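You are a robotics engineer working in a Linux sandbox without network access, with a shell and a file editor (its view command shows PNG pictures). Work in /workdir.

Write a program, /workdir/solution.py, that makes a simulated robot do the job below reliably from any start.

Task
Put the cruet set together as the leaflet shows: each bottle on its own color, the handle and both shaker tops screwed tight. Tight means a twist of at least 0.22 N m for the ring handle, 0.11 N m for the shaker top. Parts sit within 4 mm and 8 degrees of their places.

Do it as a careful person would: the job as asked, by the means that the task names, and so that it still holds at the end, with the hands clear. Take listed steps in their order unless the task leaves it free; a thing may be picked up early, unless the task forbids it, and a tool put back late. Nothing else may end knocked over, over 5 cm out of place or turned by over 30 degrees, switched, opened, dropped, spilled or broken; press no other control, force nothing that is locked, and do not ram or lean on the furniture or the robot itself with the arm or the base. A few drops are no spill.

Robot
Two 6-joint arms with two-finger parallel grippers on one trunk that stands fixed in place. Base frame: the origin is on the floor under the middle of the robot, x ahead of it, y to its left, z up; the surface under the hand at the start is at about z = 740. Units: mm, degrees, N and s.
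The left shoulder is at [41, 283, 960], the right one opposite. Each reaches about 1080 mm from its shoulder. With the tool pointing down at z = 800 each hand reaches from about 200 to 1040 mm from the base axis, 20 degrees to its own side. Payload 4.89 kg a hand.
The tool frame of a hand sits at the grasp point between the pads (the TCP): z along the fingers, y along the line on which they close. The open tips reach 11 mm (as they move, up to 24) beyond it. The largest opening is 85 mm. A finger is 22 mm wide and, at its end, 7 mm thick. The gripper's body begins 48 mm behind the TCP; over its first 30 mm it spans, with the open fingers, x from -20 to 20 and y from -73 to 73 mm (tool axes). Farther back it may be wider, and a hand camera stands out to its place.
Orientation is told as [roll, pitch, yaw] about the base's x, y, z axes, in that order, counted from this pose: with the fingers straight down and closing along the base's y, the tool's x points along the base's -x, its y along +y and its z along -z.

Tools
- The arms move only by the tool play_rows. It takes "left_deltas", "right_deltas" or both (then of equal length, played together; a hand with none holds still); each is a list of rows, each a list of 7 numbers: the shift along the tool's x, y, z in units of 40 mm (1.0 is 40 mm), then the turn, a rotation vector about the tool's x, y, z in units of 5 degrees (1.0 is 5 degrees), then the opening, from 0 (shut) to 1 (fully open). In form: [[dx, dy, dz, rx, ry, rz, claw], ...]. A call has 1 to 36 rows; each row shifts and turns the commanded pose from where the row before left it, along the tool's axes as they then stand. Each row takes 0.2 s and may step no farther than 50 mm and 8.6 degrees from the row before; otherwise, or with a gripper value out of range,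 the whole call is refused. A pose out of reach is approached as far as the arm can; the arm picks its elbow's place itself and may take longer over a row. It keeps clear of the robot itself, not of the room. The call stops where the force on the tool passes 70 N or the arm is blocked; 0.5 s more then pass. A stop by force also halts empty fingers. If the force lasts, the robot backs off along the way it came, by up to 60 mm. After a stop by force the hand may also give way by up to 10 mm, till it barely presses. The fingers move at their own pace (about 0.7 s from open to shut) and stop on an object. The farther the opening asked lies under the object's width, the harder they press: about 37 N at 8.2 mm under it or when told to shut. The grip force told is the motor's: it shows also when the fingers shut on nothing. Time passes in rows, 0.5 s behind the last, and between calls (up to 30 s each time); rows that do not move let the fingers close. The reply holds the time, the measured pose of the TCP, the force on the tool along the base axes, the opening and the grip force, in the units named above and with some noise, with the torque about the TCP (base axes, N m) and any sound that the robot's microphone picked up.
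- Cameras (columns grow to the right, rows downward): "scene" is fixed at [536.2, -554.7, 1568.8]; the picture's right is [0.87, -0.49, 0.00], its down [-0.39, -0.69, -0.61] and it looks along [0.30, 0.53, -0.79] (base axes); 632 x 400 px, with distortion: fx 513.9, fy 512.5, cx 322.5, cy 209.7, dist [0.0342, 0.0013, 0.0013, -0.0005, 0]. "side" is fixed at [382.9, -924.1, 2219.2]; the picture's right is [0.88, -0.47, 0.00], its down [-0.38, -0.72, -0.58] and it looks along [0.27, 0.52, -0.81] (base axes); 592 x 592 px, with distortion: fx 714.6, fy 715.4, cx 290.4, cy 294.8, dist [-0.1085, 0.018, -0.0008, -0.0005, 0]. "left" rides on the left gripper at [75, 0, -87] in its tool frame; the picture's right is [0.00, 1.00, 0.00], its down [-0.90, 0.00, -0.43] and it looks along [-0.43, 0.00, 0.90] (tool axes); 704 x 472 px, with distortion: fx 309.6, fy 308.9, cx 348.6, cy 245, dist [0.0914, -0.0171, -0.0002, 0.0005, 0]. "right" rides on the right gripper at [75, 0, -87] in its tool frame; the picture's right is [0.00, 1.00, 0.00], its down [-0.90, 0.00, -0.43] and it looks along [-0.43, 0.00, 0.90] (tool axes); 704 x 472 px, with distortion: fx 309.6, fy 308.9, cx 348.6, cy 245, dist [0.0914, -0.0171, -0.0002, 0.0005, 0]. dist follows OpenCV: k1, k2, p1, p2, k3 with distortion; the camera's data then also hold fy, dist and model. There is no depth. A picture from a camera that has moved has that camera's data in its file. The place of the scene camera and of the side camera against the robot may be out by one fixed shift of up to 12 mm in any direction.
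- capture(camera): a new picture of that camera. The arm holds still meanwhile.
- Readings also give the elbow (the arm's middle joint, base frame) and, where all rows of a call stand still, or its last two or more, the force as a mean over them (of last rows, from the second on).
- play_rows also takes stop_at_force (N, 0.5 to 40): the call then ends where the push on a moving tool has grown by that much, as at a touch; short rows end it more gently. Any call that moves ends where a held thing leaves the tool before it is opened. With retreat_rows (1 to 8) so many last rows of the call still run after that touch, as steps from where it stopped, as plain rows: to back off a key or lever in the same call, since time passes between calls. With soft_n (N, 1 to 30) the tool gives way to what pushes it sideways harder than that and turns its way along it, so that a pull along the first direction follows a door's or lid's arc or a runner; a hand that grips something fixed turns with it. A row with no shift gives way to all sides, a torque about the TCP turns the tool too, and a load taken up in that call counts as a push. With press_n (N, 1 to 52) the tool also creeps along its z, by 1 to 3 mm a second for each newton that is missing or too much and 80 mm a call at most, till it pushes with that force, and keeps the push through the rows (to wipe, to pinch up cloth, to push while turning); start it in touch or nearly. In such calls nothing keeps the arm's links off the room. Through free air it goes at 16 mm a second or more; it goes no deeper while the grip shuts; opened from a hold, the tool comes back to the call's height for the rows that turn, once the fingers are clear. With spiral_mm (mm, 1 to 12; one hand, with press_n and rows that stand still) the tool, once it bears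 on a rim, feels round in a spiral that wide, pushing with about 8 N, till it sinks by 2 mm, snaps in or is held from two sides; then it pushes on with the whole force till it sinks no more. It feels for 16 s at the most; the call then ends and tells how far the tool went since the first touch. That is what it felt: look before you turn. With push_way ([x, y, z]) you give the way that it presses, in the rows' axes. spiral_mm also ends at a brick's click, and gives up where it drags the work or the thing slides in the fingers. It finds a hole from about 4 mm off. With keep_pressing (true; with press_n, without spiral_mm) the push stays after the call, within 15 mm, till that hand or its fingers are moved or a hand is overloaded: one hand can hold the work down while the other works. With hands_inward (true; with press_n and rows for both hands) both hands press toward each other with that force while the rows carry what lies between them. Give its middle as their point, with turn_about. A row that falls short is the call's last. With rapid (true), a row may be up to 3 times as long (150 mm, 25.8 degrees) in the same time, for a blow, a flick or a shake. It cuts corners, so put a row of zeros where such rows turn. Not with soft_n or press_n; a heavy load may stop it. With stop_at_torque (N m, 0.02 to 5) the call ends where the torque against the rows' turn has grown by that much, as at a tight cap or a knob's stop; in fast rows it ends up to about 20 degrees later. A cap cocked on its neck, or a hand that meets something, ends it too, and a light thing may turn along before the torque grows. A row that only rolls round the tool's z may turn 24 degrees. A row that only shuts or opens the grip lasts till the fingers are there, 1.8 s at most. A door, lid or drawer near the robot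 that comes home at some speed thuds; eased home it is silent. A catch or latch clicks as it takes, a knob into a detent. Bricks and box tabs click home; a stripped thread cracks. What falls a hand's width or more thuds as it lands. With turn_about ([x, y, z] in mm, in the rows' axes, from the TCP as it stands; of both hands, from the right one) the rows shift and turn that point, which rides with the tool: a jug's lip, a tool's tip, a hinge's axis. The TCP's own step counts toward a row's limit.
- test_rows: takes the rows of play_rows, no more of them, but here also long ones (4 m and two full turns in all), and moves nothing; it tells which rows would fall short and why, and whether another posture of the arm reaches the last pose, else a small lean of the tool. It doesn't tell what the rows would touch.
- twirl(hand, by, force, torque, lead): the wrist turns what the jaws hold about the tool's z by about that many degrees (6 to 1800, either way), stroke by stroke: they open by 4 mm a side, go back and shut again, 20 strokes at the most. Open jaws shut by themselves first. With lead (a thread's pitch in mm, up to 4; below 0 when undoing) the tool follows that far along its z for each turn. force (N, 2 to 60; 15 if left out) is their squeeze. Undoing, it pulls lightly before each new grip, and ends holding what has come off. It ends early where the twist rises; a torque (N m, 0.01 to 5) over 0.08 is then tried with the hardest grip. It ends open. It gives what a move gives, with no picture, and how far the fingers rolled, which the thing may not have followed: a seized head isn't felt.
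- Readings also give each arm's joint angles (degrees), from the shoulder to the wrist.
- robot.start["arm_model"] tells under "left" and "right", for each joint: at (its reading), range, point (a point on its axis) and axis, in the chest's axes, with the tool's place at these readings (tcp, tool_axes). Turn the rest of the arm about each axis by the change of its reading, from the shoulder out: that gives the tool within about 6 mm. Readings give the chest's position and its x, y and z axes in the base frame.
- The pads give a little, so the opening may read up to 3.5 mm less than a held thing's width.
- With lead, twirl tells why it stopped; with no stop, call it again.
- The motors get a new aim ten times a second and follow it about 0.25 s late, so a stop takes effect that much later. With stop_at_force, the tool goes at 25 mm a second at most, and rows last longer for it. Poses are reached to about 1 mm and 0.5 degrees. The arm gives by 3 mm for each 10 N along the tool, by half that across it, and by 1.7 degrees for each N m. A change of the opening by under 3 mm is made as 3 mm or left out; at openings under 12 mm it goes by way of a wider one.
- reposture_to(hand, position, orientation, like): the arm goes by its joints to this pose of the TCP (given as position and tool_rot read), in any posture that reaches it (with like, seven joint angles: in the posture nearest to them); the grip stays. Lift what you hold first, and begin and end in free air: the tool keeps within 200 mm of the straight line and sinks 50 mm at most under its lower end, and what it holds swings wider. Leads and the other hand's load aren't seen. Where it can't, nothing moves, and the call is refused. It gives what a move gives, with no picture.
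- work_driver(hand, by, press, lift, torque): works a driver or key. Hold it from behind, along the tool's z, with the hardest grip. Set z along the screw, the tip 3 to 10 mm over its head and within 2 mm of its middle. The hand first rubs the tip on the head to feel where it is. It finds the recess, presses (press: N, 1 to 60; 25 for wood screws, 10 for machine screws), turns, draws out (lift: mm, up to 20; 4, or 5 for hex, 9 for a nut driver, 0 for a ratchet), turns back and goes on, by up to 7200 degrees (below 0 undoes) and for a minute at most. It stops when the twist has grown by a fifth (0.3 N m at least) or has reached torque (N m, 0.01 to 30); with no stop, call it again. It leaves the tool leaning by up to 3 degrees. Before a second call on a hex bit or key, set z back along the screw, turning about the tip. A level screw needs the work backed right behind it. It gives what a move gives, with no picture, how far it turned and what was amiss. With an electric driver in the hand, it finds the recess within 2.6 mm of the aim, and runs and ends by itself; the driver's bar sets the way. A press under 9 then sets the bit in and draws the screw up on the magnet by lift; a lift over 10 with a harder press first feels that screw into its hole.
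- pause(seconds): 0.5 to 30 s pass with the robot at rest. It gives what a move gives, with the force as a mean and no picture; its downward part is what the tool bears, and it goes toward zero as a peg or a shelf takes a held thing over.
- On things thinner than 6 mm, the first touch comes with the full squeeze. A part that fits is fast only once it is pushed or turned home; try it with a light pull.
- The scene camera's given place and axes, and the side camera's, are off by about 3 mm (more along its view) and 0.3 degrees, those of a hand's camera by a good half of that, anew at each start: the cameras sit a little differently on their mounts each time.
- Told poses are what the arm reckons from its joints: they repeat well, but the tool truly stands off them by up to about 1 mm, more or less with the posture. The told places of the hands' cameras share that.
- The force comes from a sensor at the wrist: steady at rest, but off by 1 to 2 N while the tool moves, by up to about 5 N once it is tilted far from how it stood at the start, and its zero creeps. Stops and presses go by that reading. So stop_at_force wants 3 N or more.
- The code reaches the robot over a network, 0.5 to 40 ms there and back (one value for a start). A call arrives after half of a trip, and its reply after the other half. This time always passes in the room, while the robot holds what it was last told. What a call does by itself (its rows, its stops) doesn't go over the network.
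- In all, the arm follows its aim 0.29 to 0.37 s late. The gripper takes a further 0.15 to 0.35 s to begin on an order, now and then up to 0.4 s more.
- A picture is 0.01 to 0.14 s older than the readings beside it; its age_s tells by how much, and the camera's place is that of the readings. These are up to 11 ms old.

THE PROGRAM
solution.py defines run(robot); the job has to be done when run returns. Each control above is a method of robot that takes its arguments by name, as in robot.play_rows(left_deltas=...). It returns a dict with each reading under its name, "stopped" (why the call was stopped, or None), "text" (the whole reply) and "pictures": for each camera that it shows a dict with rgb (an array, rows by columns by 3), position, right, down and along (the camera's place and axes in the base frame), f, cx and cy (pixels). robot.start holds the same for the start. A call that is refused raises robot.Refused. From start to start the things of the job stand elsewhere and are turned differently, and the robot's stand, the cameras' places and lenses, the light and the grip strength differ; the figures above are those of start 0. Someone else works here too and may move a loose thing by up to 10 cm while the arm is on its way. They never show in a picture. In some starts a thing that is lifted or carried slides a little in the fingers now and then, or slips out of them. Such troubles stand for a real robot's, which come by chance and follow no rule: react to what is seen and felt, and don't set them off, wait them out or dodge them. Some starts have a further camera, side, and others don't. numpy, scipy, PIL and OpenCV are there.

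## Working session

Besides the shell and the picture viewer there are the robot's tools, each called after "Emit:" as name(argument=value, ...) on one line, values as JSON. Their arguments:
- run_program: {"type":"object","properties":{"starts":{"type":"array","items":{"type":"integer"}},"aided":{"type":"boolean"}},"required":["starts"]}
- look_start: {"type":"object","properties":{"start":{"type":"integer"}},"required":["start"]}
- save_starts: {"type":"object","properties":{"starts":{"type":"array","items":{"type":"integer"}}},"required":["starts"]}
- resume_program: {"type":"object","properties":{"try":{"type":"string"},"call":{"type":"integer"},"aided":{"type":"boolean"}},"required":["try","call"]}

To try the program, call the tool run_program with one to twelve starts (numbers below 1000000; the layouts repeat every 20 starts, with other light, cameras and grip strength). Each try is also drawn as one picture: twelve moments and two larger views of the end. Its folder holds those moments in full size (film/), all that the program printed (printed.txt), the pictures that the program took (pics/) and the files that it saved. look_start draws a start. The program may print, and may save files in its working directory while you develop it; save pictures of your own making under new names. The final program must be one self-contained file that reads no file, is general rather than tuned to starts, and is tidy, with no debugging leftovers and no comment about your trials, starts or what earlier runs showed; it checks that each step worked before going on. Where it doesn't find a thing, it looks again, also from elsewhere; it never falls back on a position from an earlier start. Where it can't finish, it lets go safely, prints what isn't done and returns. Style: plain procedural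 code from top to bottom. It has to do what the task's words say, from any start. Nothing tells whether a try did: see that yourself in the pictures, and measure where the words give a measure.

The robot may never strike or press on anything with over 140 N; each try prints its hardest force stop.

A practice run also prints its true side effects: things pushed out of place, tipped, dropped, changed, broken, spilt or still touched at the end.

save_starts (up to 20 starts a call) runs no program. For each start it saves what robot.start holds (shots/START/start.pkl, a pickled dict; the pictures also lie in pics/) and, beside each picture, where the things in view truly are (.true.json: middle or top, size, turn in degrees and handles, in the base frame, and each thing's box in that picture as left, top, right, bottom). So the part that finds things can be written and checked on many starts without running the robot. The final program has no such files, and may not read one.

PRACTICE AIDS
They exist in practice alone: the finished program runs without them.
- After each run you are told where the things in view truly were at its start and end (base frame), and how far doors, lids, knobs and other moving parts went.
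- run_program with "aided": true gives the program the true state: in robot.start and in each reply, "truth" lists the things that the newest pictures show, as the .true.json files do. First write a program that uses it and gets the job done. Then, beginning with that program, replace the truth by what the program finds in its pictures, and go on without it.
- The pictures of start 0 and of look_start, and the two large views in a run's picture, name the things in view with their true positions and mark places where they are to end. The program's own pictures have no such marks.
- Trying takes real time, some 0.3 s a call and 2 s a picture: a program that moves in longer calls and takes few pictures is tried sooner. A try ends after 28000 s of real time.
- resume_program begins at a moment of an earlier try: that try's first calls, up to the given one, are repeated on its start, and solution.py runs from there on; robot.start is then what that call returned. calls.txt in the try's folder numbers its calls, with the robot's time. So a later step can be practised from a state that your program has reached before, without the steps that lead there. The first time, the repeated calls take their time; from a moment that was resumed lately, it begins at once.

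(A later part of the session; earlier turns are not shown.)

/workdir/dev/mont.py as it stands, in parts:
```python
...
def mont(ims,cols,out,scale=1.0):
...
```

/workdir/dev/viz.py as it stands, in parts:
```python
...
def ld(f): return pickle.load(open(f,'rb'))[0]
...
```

View /workdir/dev/m1.png

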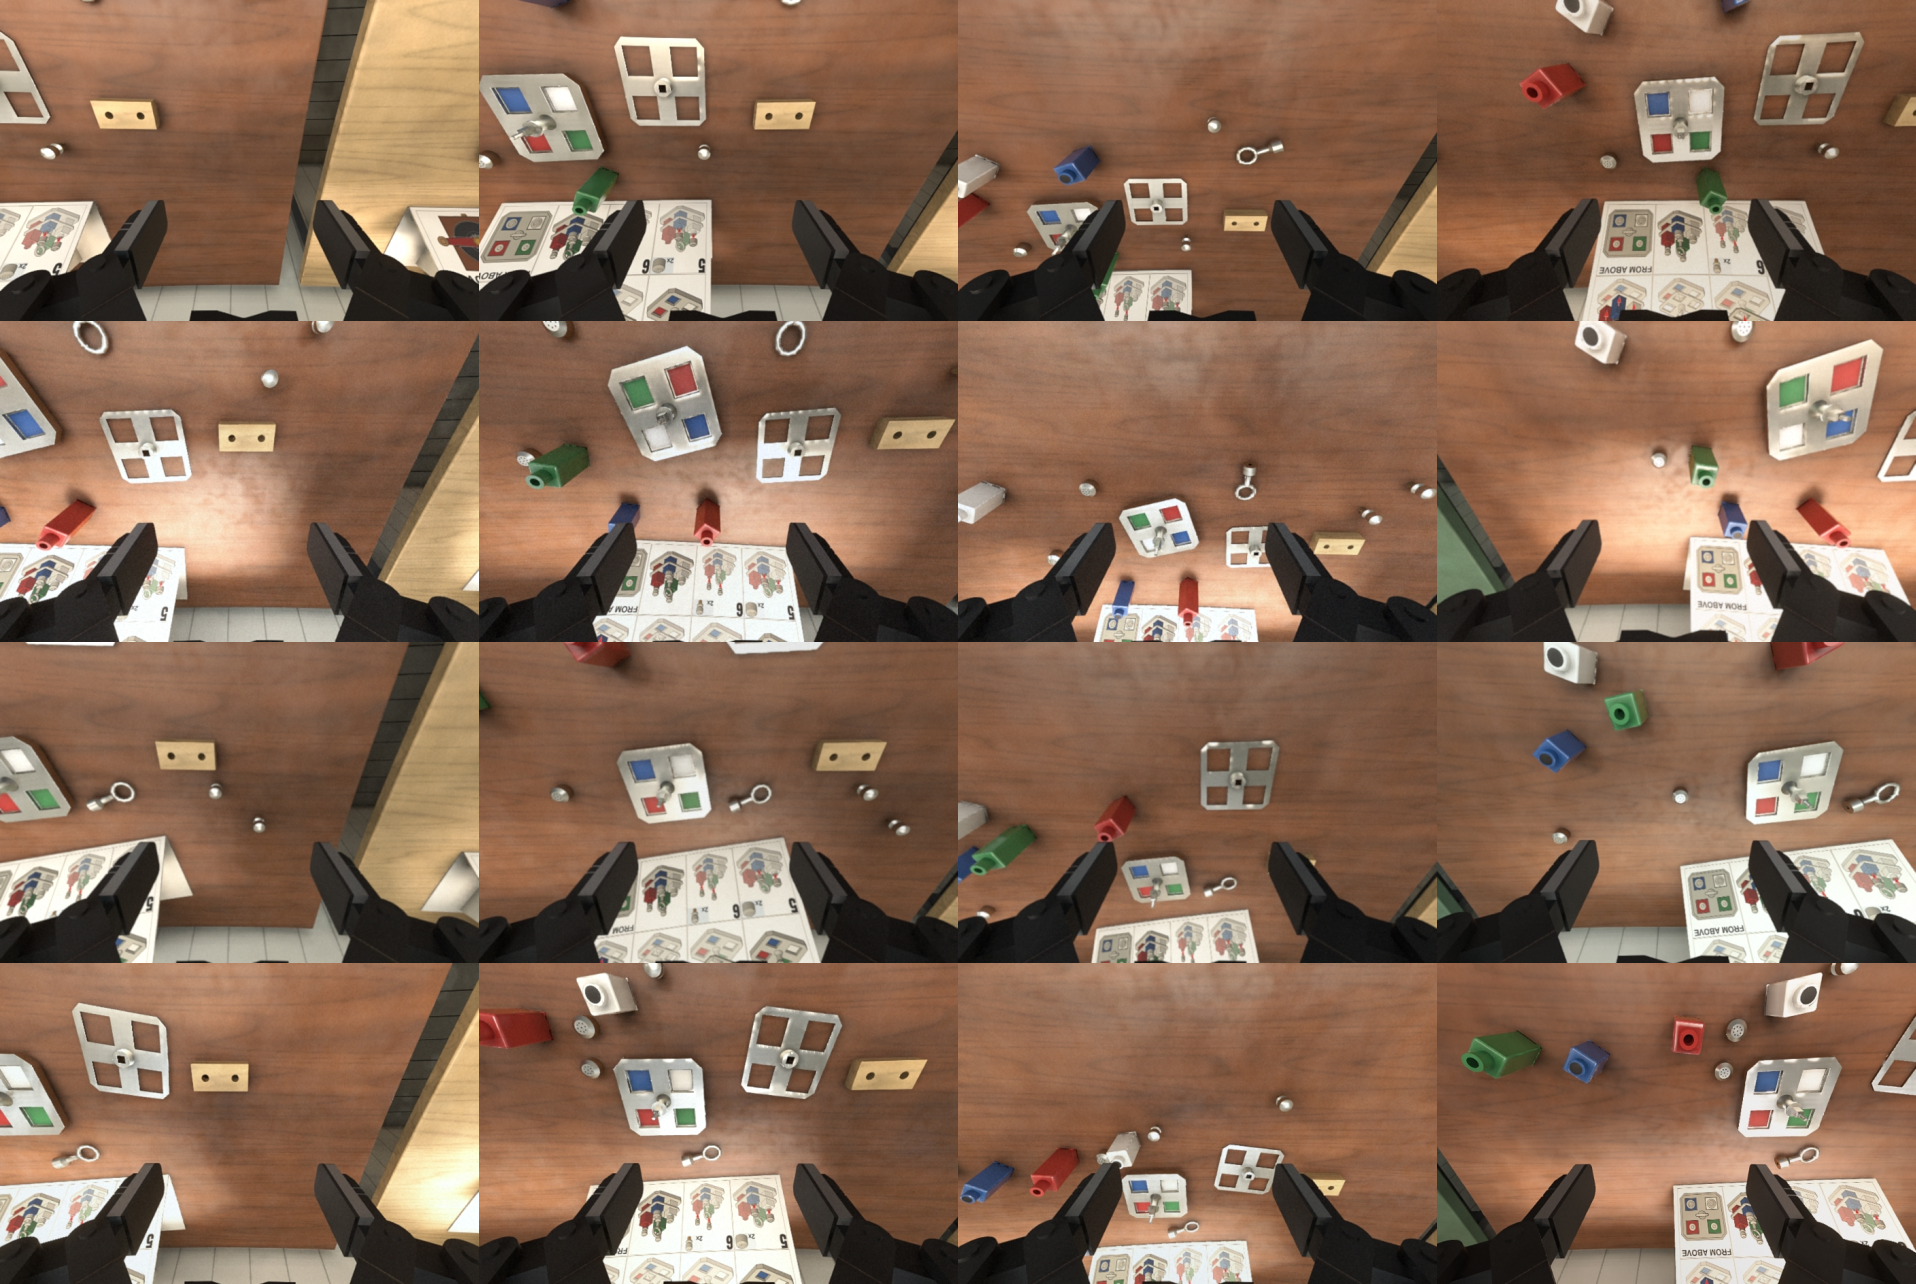

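```bash
cd /workdir; ls; ls dev runs shots | head -100; cat dev/lib1.py; cat dev/viz.py; cat dev/mont.py
```

```text
dev
pics
runs
shots
solution.py
start0
dev:
explore1.py
explore10.py
explore2.py
explore3.py
explore4.py
explore5.py
explore6.py
explore7.py
explore8.py
explore9.py
lib0.py
lib1.py
m1.png
m2.png
mont.py
viz.py

runs:
002_start0
003_start0
004_start0
005_start0
006_start0
007_start0
008_start0
009_start0
010_start0
011_start0
012_start0
013_start1
013_start12
013_start19
013_start4

shots:
0
1
10
11
12
13
14
15
16
17
18
19
2
3
4
5
6
7
8
9
import numpy as np, cv2, pickle, time
from scipy.spatial.transform import Rotation as Rot
np.set_printoptions(suppress=True,precision=2,linewidth=200)
R0=np.diag([-1.,1,-1])
def ori(r,p,y): return Rot.from_euler('xyz',[r,p,y],degrees=True).as_matrix()@R0
def rpy(R): return Rot.from_matrix(R@R0).as_euler('xyz',degrees=True)
def rotv(v): return Rot.from_rotvec(v,degrees=True).as_matrix()
def RZ(a): return rotv([0,0,a])
def RY(a): return rotv([0,a,0])
def RX(a): return rotv([a,0,0])
S={}
def init(robot):
    S['robot']=robot; S['r']=robot.start; S['grip']={h:(0. if robot.start[h+'_finger_force']>5 else min(1,robot.start[h+'_gripper_width']/85)) for h in('left','right')}; S['cmd']={h:pose(h) for h in('left','right')}
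def pose(h):
    r=S['r']; return np.array(r[h+'_position']),ori(*r[h+'_tool_rot'])
def rows_to(p,R,p1,R1,g,step=40,astep=8):
    dv=Rot.from_matrix(R.T@R1).as_rotvec(degrees=True)
    n=max(1,int(np.ceil(max(np.linalg.norm(p1-p)/step,np.linalg.norm(dv)/astep))))
    out=[]
    for i in range(n):
        Ri=R@rotv(dv*i/n)
        out.append([float(x) for x in [*(Ri.T@(p1-p)/n/40),*(dv/n/5),g]])
    return out
def rep(h,tag):
    r=S['r']; known=('stopped','text','clock','truth','pictures')
    ex={k:v for k,v in r.items() if k not in known and not k.startswith(('left','right','chest'))}
    print(tag,h[0],r[h+'_position'],r[h+'_tool_rot'],'F',r[h+'_ft_force'],'T',r[h+'_torque'],'w',r[h+'_gripper_width'],'gf',r[h+'_finger_force'],'q6',r[h+'_joint angles'][6],'t',r['clock'],{k:v for k,v in ex.items() if not k.startswith('stopped')} or '',(r['stopped'] or '')[:90])
def play(h,rows,**kw):
    for i in range(0,len(rows),36):
        S['r']=S['robot'].play_rows(**{h+'_deltas':rows[i:i+36]},**kw)
        p,R=S['cmd'][h]
        for w in rows[i:i+36]:
            p=p+R@np.array(w[:3])*40; R=R@rotv(np.array(w[3:6])*5)
        S['cmd'][h]=(p,R)
        if S['r']['stopped'] or 'press_n' in kw or 'soft_n' in kw:
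            S['cmd'][h]=pose(h)
        if S['r']['stopped']: break
    return S['r']
def move(h,p1,R1=None,g=None,step=40,astep=8,quiet=False,**kw):
    p,R=S['cmd'][h]
    if R1 is None: R1=R
    if g is not None: S['grip'][h]=g/85
    r=play(h,rows_to(p,R,np.array(p1,float),R1,S['grip'][h],step,astep),**kw)
    if not quiet or r['stopped']: rep(h,'move')
    return r
def rel(h,d,**kw): return move(h,S['cmd'][h][0]+d,**kw)
def grip(h,w):
    S['grip'][h]=w/85; play(h,[[0,0,0,0,0,0,w/85]]); rep(h,'grip')
def still(h,n=3,**kw):
    play(h,[[0,0,0,0,0,0,S['grip'][h]]]*n,**kw); rep(h,'still')
def shot(cam,name):
    r=S['robot'].capture(camera=cam)
    pic=r['pictures'][cam]
    pickle.dump((pic,{k:v for k,v in S['r'].items() if k!='pictures'},r.get('truth')),open(f'{name}.pkl','wb'))
    return pic
def tr(name,cam='side',show=True,near=None):
    r=S['robot'].capture(camera=cam)
    o=[t for t in r['truth'] if name in t['name'] and (near is None or np.hypot(t['centre'][0]-near[0],t['centre'][1]-near[1])<near[2])]
    if show:
        for t in o: print('   TRUE',t['name'],t['centre'],t['yaw'],t['tilt'],{k:v for k,v in t.items() if k not in('name','centre','yaw','tilt','size')})
    return o
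import numpy as np,cv2,pickle,sys
from mont import mont
def proj(pic,P):
    P=np.asarray(P,float); d=P-pic['position']
    z=d@pic['along']; x=d@pic['right']/z; y=d@pic['down']/z
    k1,k2,p1,p2,k3=pic['dist']; r2=x*x+y*y; s=1+k1*r2+k2*r2*r2+k3*r2**3
    return np.stack([pic['cx']+pic['f']*(x*s+2*p1*x*y+p2*(r2+2*x*x)),pic['cy']+pic['fy']*(y*s+p1*(r2+2*y*y)+2*p2*x*y)],-1)
def plane(pic,o,u,v,ur,vr,sc=6,grid=10,gamma=1):
    U,V=np.meshgrid(np.arange(ur[0],ur[1],1/sc),np.arange(vr[1],vr[0],-1/sc))
    P=np.array(o,float)+U[...,None]*np.array(u)+V[...,None]*np.array(v)
    q=proj(pic,P).astype(np.float32)
    im=cv2.remap(pic['rgb'][...,::-1].copy(),q[...,0],q[...,1],cv2.INTER_CUBIC)
    if gamma!=1: im=(255*(im/255.)**gamma).astype(np.uint8)
    ov=im.copy()
    if grid:
        for a in range(int(np.ceil(ur[0]/grid))*grid,int(ur[1]),grid):
            x=int(round((a-ur[0])*sc)); cv2.line(ov,(x,0),(x,im.shape[0]),(0,255,255),1); cv2.putText(im,str(a),(x+1,10),0,.35,(0,255,0));cv2.putText(ov,str(a),(x+1,10),0,.35,(0,255,0))
        for a in range(int(np.ceil(vr[0]/grid))*grid,int(vr[1]),grid):
            y=int(round((vr[1]-a)*sc)); cv2.line(ov,(0,y),(im.shape[1],y),(0,255,255),1); cv2.putText(im,str(a),(0,y-1),0,.35,(0,255,0));cv2.putText(ov,str(a),(0,y-1),0,.35,(0,255,0))
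    return cv2.addWeighted(im,.7,ov,.3,0)
def side(pic,o,ur,vr,**k):
    d=np.array(o,float)-pic['position']; d[2]=0; d/=np.linalg.norm(d)
    return plane(pic,o,[d[1],-d[0],0],[0,0,1],ur,vr,**k)
def ld(f): return pickle.load(open(f,'rb'))[0]
def hcat(ims,out):
    h=max(i.shape[0] for i in ims)
    cv2.imwrite(out,np.hstack([np.pad(i,((0,h-i.shape[0]),(0,4),(0,0))) for i in ims]))
import sys,cv2,numpy as np
def mont(ims,cols,out,scale=1.0):
    ims=[cv2.resize(i,None,fx=scale,fy=scale,interpolation=cv2.INTER_AREA if scale<1 else cv2.INTER_CUBIC) if scale!=1 else i for i in ims]
    h=max(i.shape[0] for i in ims);w=max(i.shape[1] for i in ims)
    rows=(len(ims)+cols-1)//cols
    M=np.zeros((rows*h,cols*w,3),np.uint8)
    for k,i in enumerate(ims):
        if i.ndim==2: i=cv2.cvtColor(i,cv2.COLOR_GRAY2BGR)
        M[k//cols*h:k//cols*h+i.shape[0],k%cols*w:k%cols*w+i.shape[1]]=i
    cv2.imwrite(out,M)
if __name__=='__main__':
    mont([cv2.imread(f) for f in sys.argv[4:]],int(sys.argv[2]),sys.argv[1],float(sys.argv[3]))
```

View /workdir/start0/pics/000_scene.png

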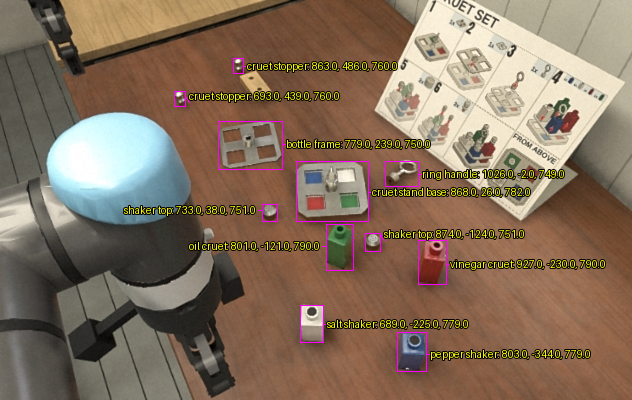

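```bash
cd /workdir; cat dev/explore10.py; echo ------; cat dev/explore9.py; echo ------; cat dev/explore8.py; echo -----; cat dev/explore7.py
```

```text
def run(robot):
    init(robot)
    k=0
    for h,s in (('left',1),('right',-1)):
        p=pose(h)[0]
        move(h,[420,s*520,1020],ori(0,0,0),quiet=True)
    for h,s in (('left',1),('right',-1)):
        for x,y in [(560,430),(800,430),(800,140),(560,140)]:
            move(h,[x,s*y,1020],ori(0,-5,0),quiet=True); shot(h,f's{k}'); k+=1
        move(h,[420,s*520,1020],ori(0,0,0),quiet=True)
    shot('side','side')
------
def run(robot):
    init(robot); H='left'
    p0=pose(H)[0]
    rel(H,[0,0,5],quiet=True)
    for d in [(-1,1),(-1.5,1.5),(-2,1),(-.5,.5),(-1,0),(-1,2),(0,1),(-2,2),(-2.5,1)]:
        move(H,p0+[d[0],d[1],4],quiet=True)
        move(H,p0+[d[0],d[1],-15],step=3,stop_at_force=3)
        print(d, 'depth',p0[2]-pose(H)[0][2]); tr('',near=(634,-14,20))
        if p0[2]-pose(H)[0][2]>2: 
            for k in range(8):
                rel(H,[0,0,-1.5])
                if S['r']['left_ft_force'][2]>18: break
            tr('',near=(634,-14,20))
            for k in range(5): rel(H,[0,0,2.5])
            tr('',near=(634,-14,20))
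            break
        rel(H,[0,0,5],quiet=True)
------
def roll(h,ang,step=20,dz=0,**kw):
    n=int(np.ceil(abs(ang)/step))
    play(h,[[0,0,dz/n/40,0,0,ang/n/5,S['grip'][h]]]*n,**kw); rep(h,'roll')
def run(robot):
    init(robot); H='right'
    R=ori(0,0,90)
    move(H,[633,52,990],R,quiet=True)
    move(H,[633.5,52.5,740+53+12+70.7],R); shot(H,'salt_over'); tr('salt')
    move(H,[633.5,52.5,740+70.7],R,step=5,stop_at_force=5); tr('salt'); grip(H,44); tr('salt')
    rel(H,[0,0,150],quiet=True)
    # oil
    R=ori(0,0,35)
    move(H,[801,-121,960],R,g=56,quiet=True)
    move(H,[801,-121,740+58+22.7],R,step=20,quiet=True); grip(H,0)
    rel(H,[0,0,90],step=20,quiet=True); still(H)
    R=ori(0,0,90)
    move(H,[700,-60,960],R,quiet=True)
    move(H,[634,-14,960],R,quiet=True)
    move(H,[634,-14,740+53+12+80.7],R); shot(H,'oil_over'); tr('oil')
    move(H,[634,-14,740+80.7],R,step=5,stop_at_force=5); tr('oil'); grip(H,44); tr('oil')
    rel(H,[0,0,150],quiet=True)
    # top
    R=ori(0,0,30)
    move(H,[874,-124,900],R,g=46,quiet=True)
    move(H,[874,-124,740+5+23],R,step=20,quiet=True); grip(H,0)
    rel(H,[0,0,90],step=20,quiet=True); still(H); shot(H,'top_held')
    rel(H,[0,0,90],step=20,quiet=True)
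    s=tr('salt')[0]['centre']
    R=ori(0,0,45)
    move(H,[s[0],s[1],950],R,quiet=True)
    move(H,[s[0],s[1],740+86+28+8],R); shot(H,'top_over'); tr('top')
    move(H,[s[0],s[1],740+86+28-20],R,step=3,stop_at_force=5); tr('top'); shot(H,'top_on')
    still(H,press_n=8,spiral_mm=3); tr('top')
    roll(H,35,press_n=4,stop_at_torque=.1); tr('top')
    for k in range(12):
        grip(H,37); roll(H,-70); grip(H,0); roll(H,70,dz=.3,stop_at_torque=.1); st=S['r']['stopped']; tr('top')
        if st: break
    still(H); shot(H,'top_tight')
    for k in range(6):
        roll(H,3,step=5)
        if S['r']['right_torque'][2]>.25: break
    tr('top'); tr('salt')
-----
def roll(h,ang,step=20,**kw):
    n=int(np.ceil(abs(ang)/step))
    play(h,[[0,0,0,0,0,ang/n/5,S['grip'][h]]]*n,**kw); rep(h,'roll')
def run(robot):
    init(robot); H='right'
    for k in range(9):
        roll(H,5,step=5)
        if S['r']['right_torque'][2]>.42: break
    still(H)
    tr('ring'); tr('base'); tr('frame')
    grip(H,30); rel(H,[0,0,80],quiet=True); shot(H,'done3')
    tr('ring'); b=tr('base')[0]
    # salt to white pocket
    R=ori(0,0,149-180)
    move(H,[689,-225,960],R,g=56,quiet=True)
    move(H,[689,-225,740+48+22.7],R,step=20,quiet=True); grip(H,0)
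    rel(H,[0,0,90],step=20,quiet=True); still(H); shot(H,'salt_held')
    move(H,[689,-225,990],R,quiet=True)
    move(H,[600,20,990],ori(0,0,0),quiet=True); shot(H,'over')
```

```bash
cd /workdir; ls shots/0 shots/0/pics; python3 - <<'E'
import json,glob,pickle
for s in range(20):
    seen={}
    for f in sorted(glob.glob(f'shots/{s}/pics/*.true.json')):
        d=json.load(open(f))
        if isinstance(d,dict): d=d.get('things',d)
        for t in d:
            seen[(t['name'],tuple(round(x) for x in t['centre'][:2]))]=t
    ab={'cruet stand base':'B','bottle frame':'F','oil cruet':'g','vinegar cruet':'r','salt shaker':'w','pepper shaker':'b','ring handle':'H','shaker top':'T','cruet stopper':'S','stopper holder':'hold','leaflet':'L'}
    print(s,' '.join(f"{ab.get(k[0],k[0])}{k[1]}"+(f"y{t['yaw']:.0f}" if ab.get(k[0]) in 'BH' else '') for k,t in sorted(seen.items())))
E
```

```text
shots/0:
pics
start.pkl

shots/0/pics:
000_left.json
000_left.png
000_left.true.json
000_right.json
000_right.png
000_right.true.json
000_scene.json
000_scene.png
000_scene.true.json
000_side.json
000_side.png
000_side.true.json
0 F(779, 239) B(868, 26)y155 S(693, 439) S(863, 486) g(801, -121) b(803, -344) H(1026, -2)y107 w(689, -225) T(733, 38) T(874, -124) r(927, -230)
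1 F(778, 58) B(834, -131)y-87 S(592, 171) S(882, 120) g(949, -74) b(664, -63) H(651, 255)y25 w(686, -246) T(897, -581) T(908, -263) r(770, -304)
2 F(828, 269) B(663, 71)y-17 S(856, 100) S(929, 532) g(832, -242) b(873, -55) H(612, 460)y2 w(938, 201) T(884, 21) T(955, -165) hold(820, 500) r(631, -192)
3 F(648, 327) B(773, 67)y29 S(934, 237) S(961, 361) g(950, 311) b(947, 116) H(951, 565)y157 w(949, 36) T(621, -119) T(851, -91) hold(820, 500) r(934, -273)
4 F(794, 251) B(862, 47)y-89 S(623, 286) S(684, 63) g(781, -370) b(790, -267) H(987, 110)y-163 w(714, 5) T(752, -50) T(810, -60) r(752, -123)
5 F(894, 97) B(856, -83)y-171 S(779, 131) S(881, 288) g(645, -227) b(837, -263) H(827, 381)y-96 w(636, -139) T(673, -285) T(818, -326) hold(820, 250) r(882, -421)
6 F(736, 169) B(686, -49)y2 S(881, 430) S(960, 255) g(781, -211) b(810, -288) H(882, 121)y-169 w(841, -18) T(851, -201) T(960, -110) hold(820, 350) r(815, -137)
7 F(672, 348) B(914, 207)y-103 S(659, 474) S(921, 385) g(773, 174) b(712, 84) H(918, 61)y-177 w(792, 107) T(598, -147) T(751, -61) hold(820, 500) r(847, -52)
8 F(981, 418) B(857, 56)y-99 S(791, 557) S(971, 53) g(695, 43) b(610, -289) H(907, 242)y30 w(908, -235) T(691, -26) T(784, -108) hold(820, 450) r(921, -108)
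9 F(648, 275) B(757, 71)y-164 S(964, 266) S(1003, 352) g(900, -306) b(866, -190) H(908, 239)y-1 w(636, -66) T(711, -71) T(733, -120) hold(820, 400) r(897, -52)
10 F(651, 153) B(867, 12)y178 S(905, 412) S(971, -8) g(785, -176) b(802, -270) H(900, 244)y-98 w(667, -91) T(896, -264) T(975, -198) hold(820, 350) r(721, -22)
11 F(635, 82) B(899, 30)y-164 S(659, 219) S(791, 246) g(732, -380) b(776, 91) H(914, 396)y-27 w(732, -59) T(572, -137) T(833, -339) r(907, -229)
12 F(847, 282) B(782, 73)y105 S(678, 538) S(735, 479) g(861, -96) b(982, -29) H(673, 243)y91 w(696, -230) T(683, -54) T(865, -168) hold(820, 450) r(974, 130)
13 F(727, 242) B(709, 22)y-163 S(865, 328) S(960, 270) g(569, -213) b(869, -260) H(920, 171)y107 w(844, 75) T(636, -129) T(929, 73) r(864, -20)
14 F(628, 220) B(849, 65)y-174 S(758, 517) S(815, 333) g(958, -273) b(601, 57) H(848, 244)y-93 w(808, -118) T(744, -190) T(961, -61) r(879, -282)
15 F(625, 258) B(882, 59)y168 S(845, 360) S(941, 409) g(796, -229) b(739, -47) H(863, 254)y33 w(860, -267) T(588, -147) T(930, -179) r(902, -90)
16 F(785, 210) B(658, 22)y-78 S(934, 275) S(972, 87) g(876, 80) b(972, -413) H(905, -108)y163 w(788, 35) T(640, -146) T(893, -215) hold(820, 350) r(959, -10)
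17 F(719, 291) B(833, 105)y-90 S(795, 541) S(918, 416) g(724, -228) b(936, -43) H(895, 307)y142 w(806, -51) T(664, -34) T(823, -204) hold(820, 450) r(670, 77)
18 F(614, 340) B(828, 216)y20 S(673, 78) S(959, 288) g(943, 71) b(979, -101) H(937, 407)y-80 w(829, -194) T(759, 29) T(806, -113) hold(820, 450) r(725, -119)
19 F(623, 216) B(876, 57)y-82 S(878, 395) S(949, 474) g(749, -201) b(808, -311) H(900, 207)y-156 w(700, -265) T(895, -130) T(989, -371) hold(820, 350) r(684, 5)
```

```bash
cd /workdir; ls runs/00[2-9]_start0/*.pkl runs/01[0-2]_start0/*.pkl | tr '\n' ' '; cd dev; python3 - <<'E'
from viz import *
ims=[ld(f'../runs/013_start{s}/s{k}.pkl')['rgb'][...,::-1] for s,k in((4,2),(4,6),(12,2),(19,6))]
mont(ims,2,'m1.png')
E
```

```text
runs/002_start0/a0.pkl runs/002_start0/a1.pkl runs/002_start0/a2.pkl runs/002_start0/a3.pkl runs/002_start0/a4.pkl runs/002_start0/b0.pkl runs/002_start0/b1.pkl runs/002_start0/b2.pkl runs/002_start0/b3.pkl runs/002_start0/b4.pkl runs/003_start0/base_side.pkl runs/003_start0/base_top.pkl runs/003_start0/frame_side.pkl runs/003_start0/g29.pkl runs/003_start0/g40.pkl runs/003_start0/g7.pkl runs/003_start0/g85.pkl runs/003_start0/gside.pkl runs/003_start0/ring.pkl runs/003_start0/salt_side.pkl runs/003_start0/salt_top.pkl runs/003_start0/stop_side.pkl runs/003_start0/top_side.pkl runs/003_start0/vin_side.pkl runs/004_start0/base0.pkl runs/004_start0/base1.pkl runs/004_start0/held_base.pkl runs/005_start0/frame_on.pkl runs/005_start0/frame_on2.pkl runs/005_start0/h0.pkl runs/005_start0/h1.pkl runs/005_start0/h2.pkl runs/005_start0/held_frame.pkl runs/005_start0/held_frame2.pkl runs/005_start0/held_frame3.pkl runs/006_start0/h0.pkl runs/006_start0/h1.pkl runs/006_start0/h2.pkl runs/006_start0/h3.pkl runs/006_start0/h4.pkl runs/006_start0/h5.pkl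 runs/006_start0/h6.pkl runs/006_start0/h7.pkl runs/006_start0/h8.pkl runs/006_start0/h9.pkl runs/006_start0/lying.pkl runs/007_start0/onpin.pkl runs/007_start0/onpin2.pkl runs/008_start0/done3.pkl runs/008_start0/over.pkl runs/008_start0/salt_held.pkl runs/009_start0/oil_over.pkl runs/009_start0/salt_over.pkl runs/009_start0/top_held.pkl runs/009_start0/top_on.pkl runs/009_start0/top_over.pkl runs/009_start0/top_tight.pkl runs/010_start0/st_done.pkl runs/010_start0/st_held.pkl runs/010_start0/st_over.pkl 
```

View /workdir/dev/m1.png

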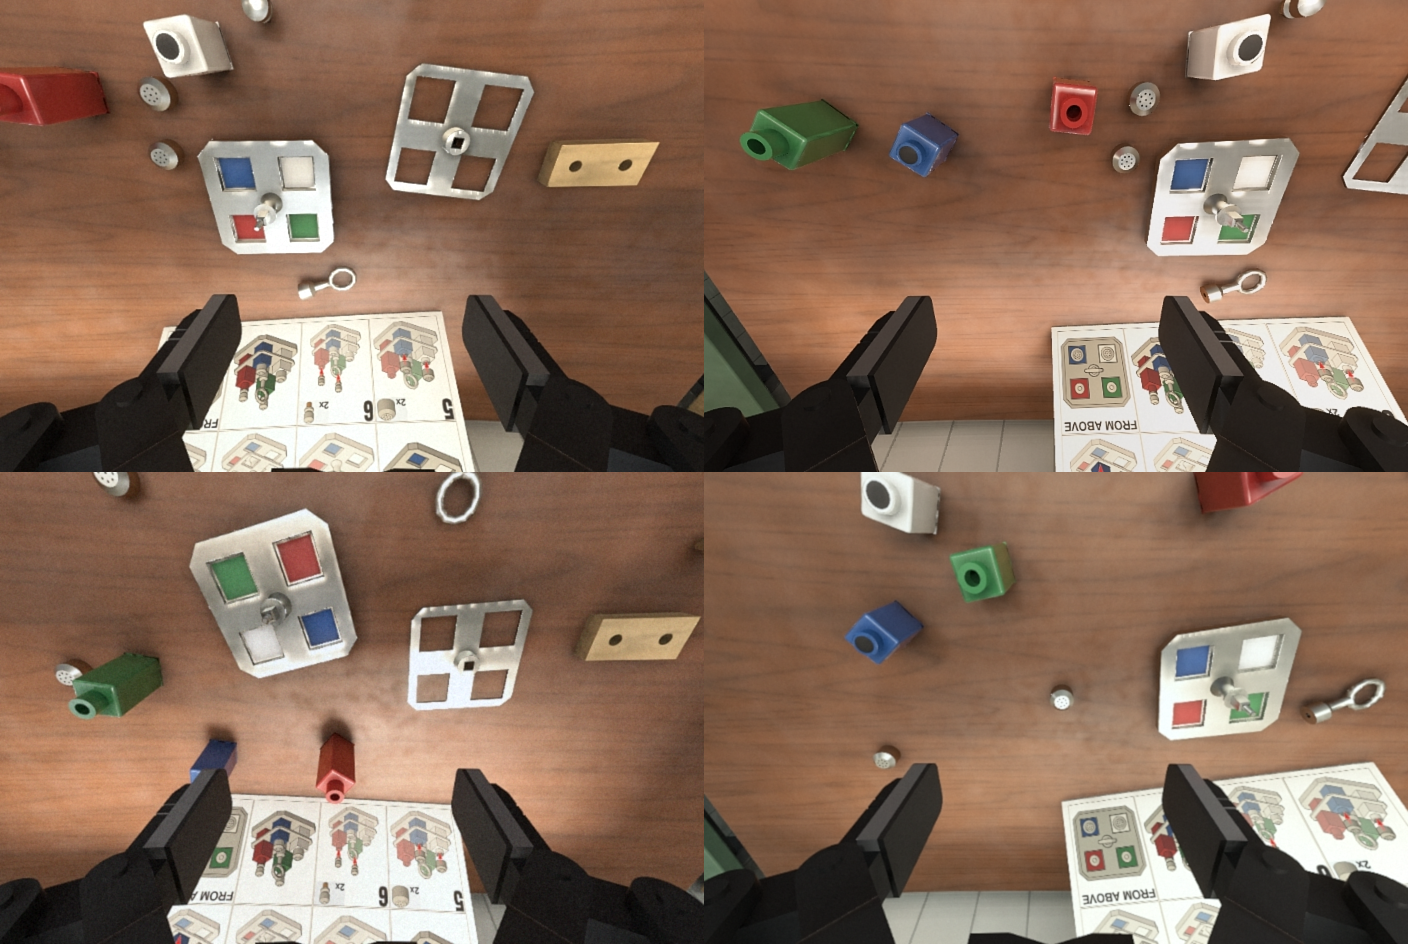

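```bash
cd /workdir/dev; python3 - <<'E'
from viz import *
fs=['005_start0/held_frame3','007_start0/onpin','009_start0/oil_over','009_start0/top_over','010_start0/st_over','010_start0/st_done']
ims=[ld(f'../runs/{f}.pkl')['rgb'][...,::-1] for f in fs]
mont(ims,2,'m1.png')
E
```

```text
(no output)
```

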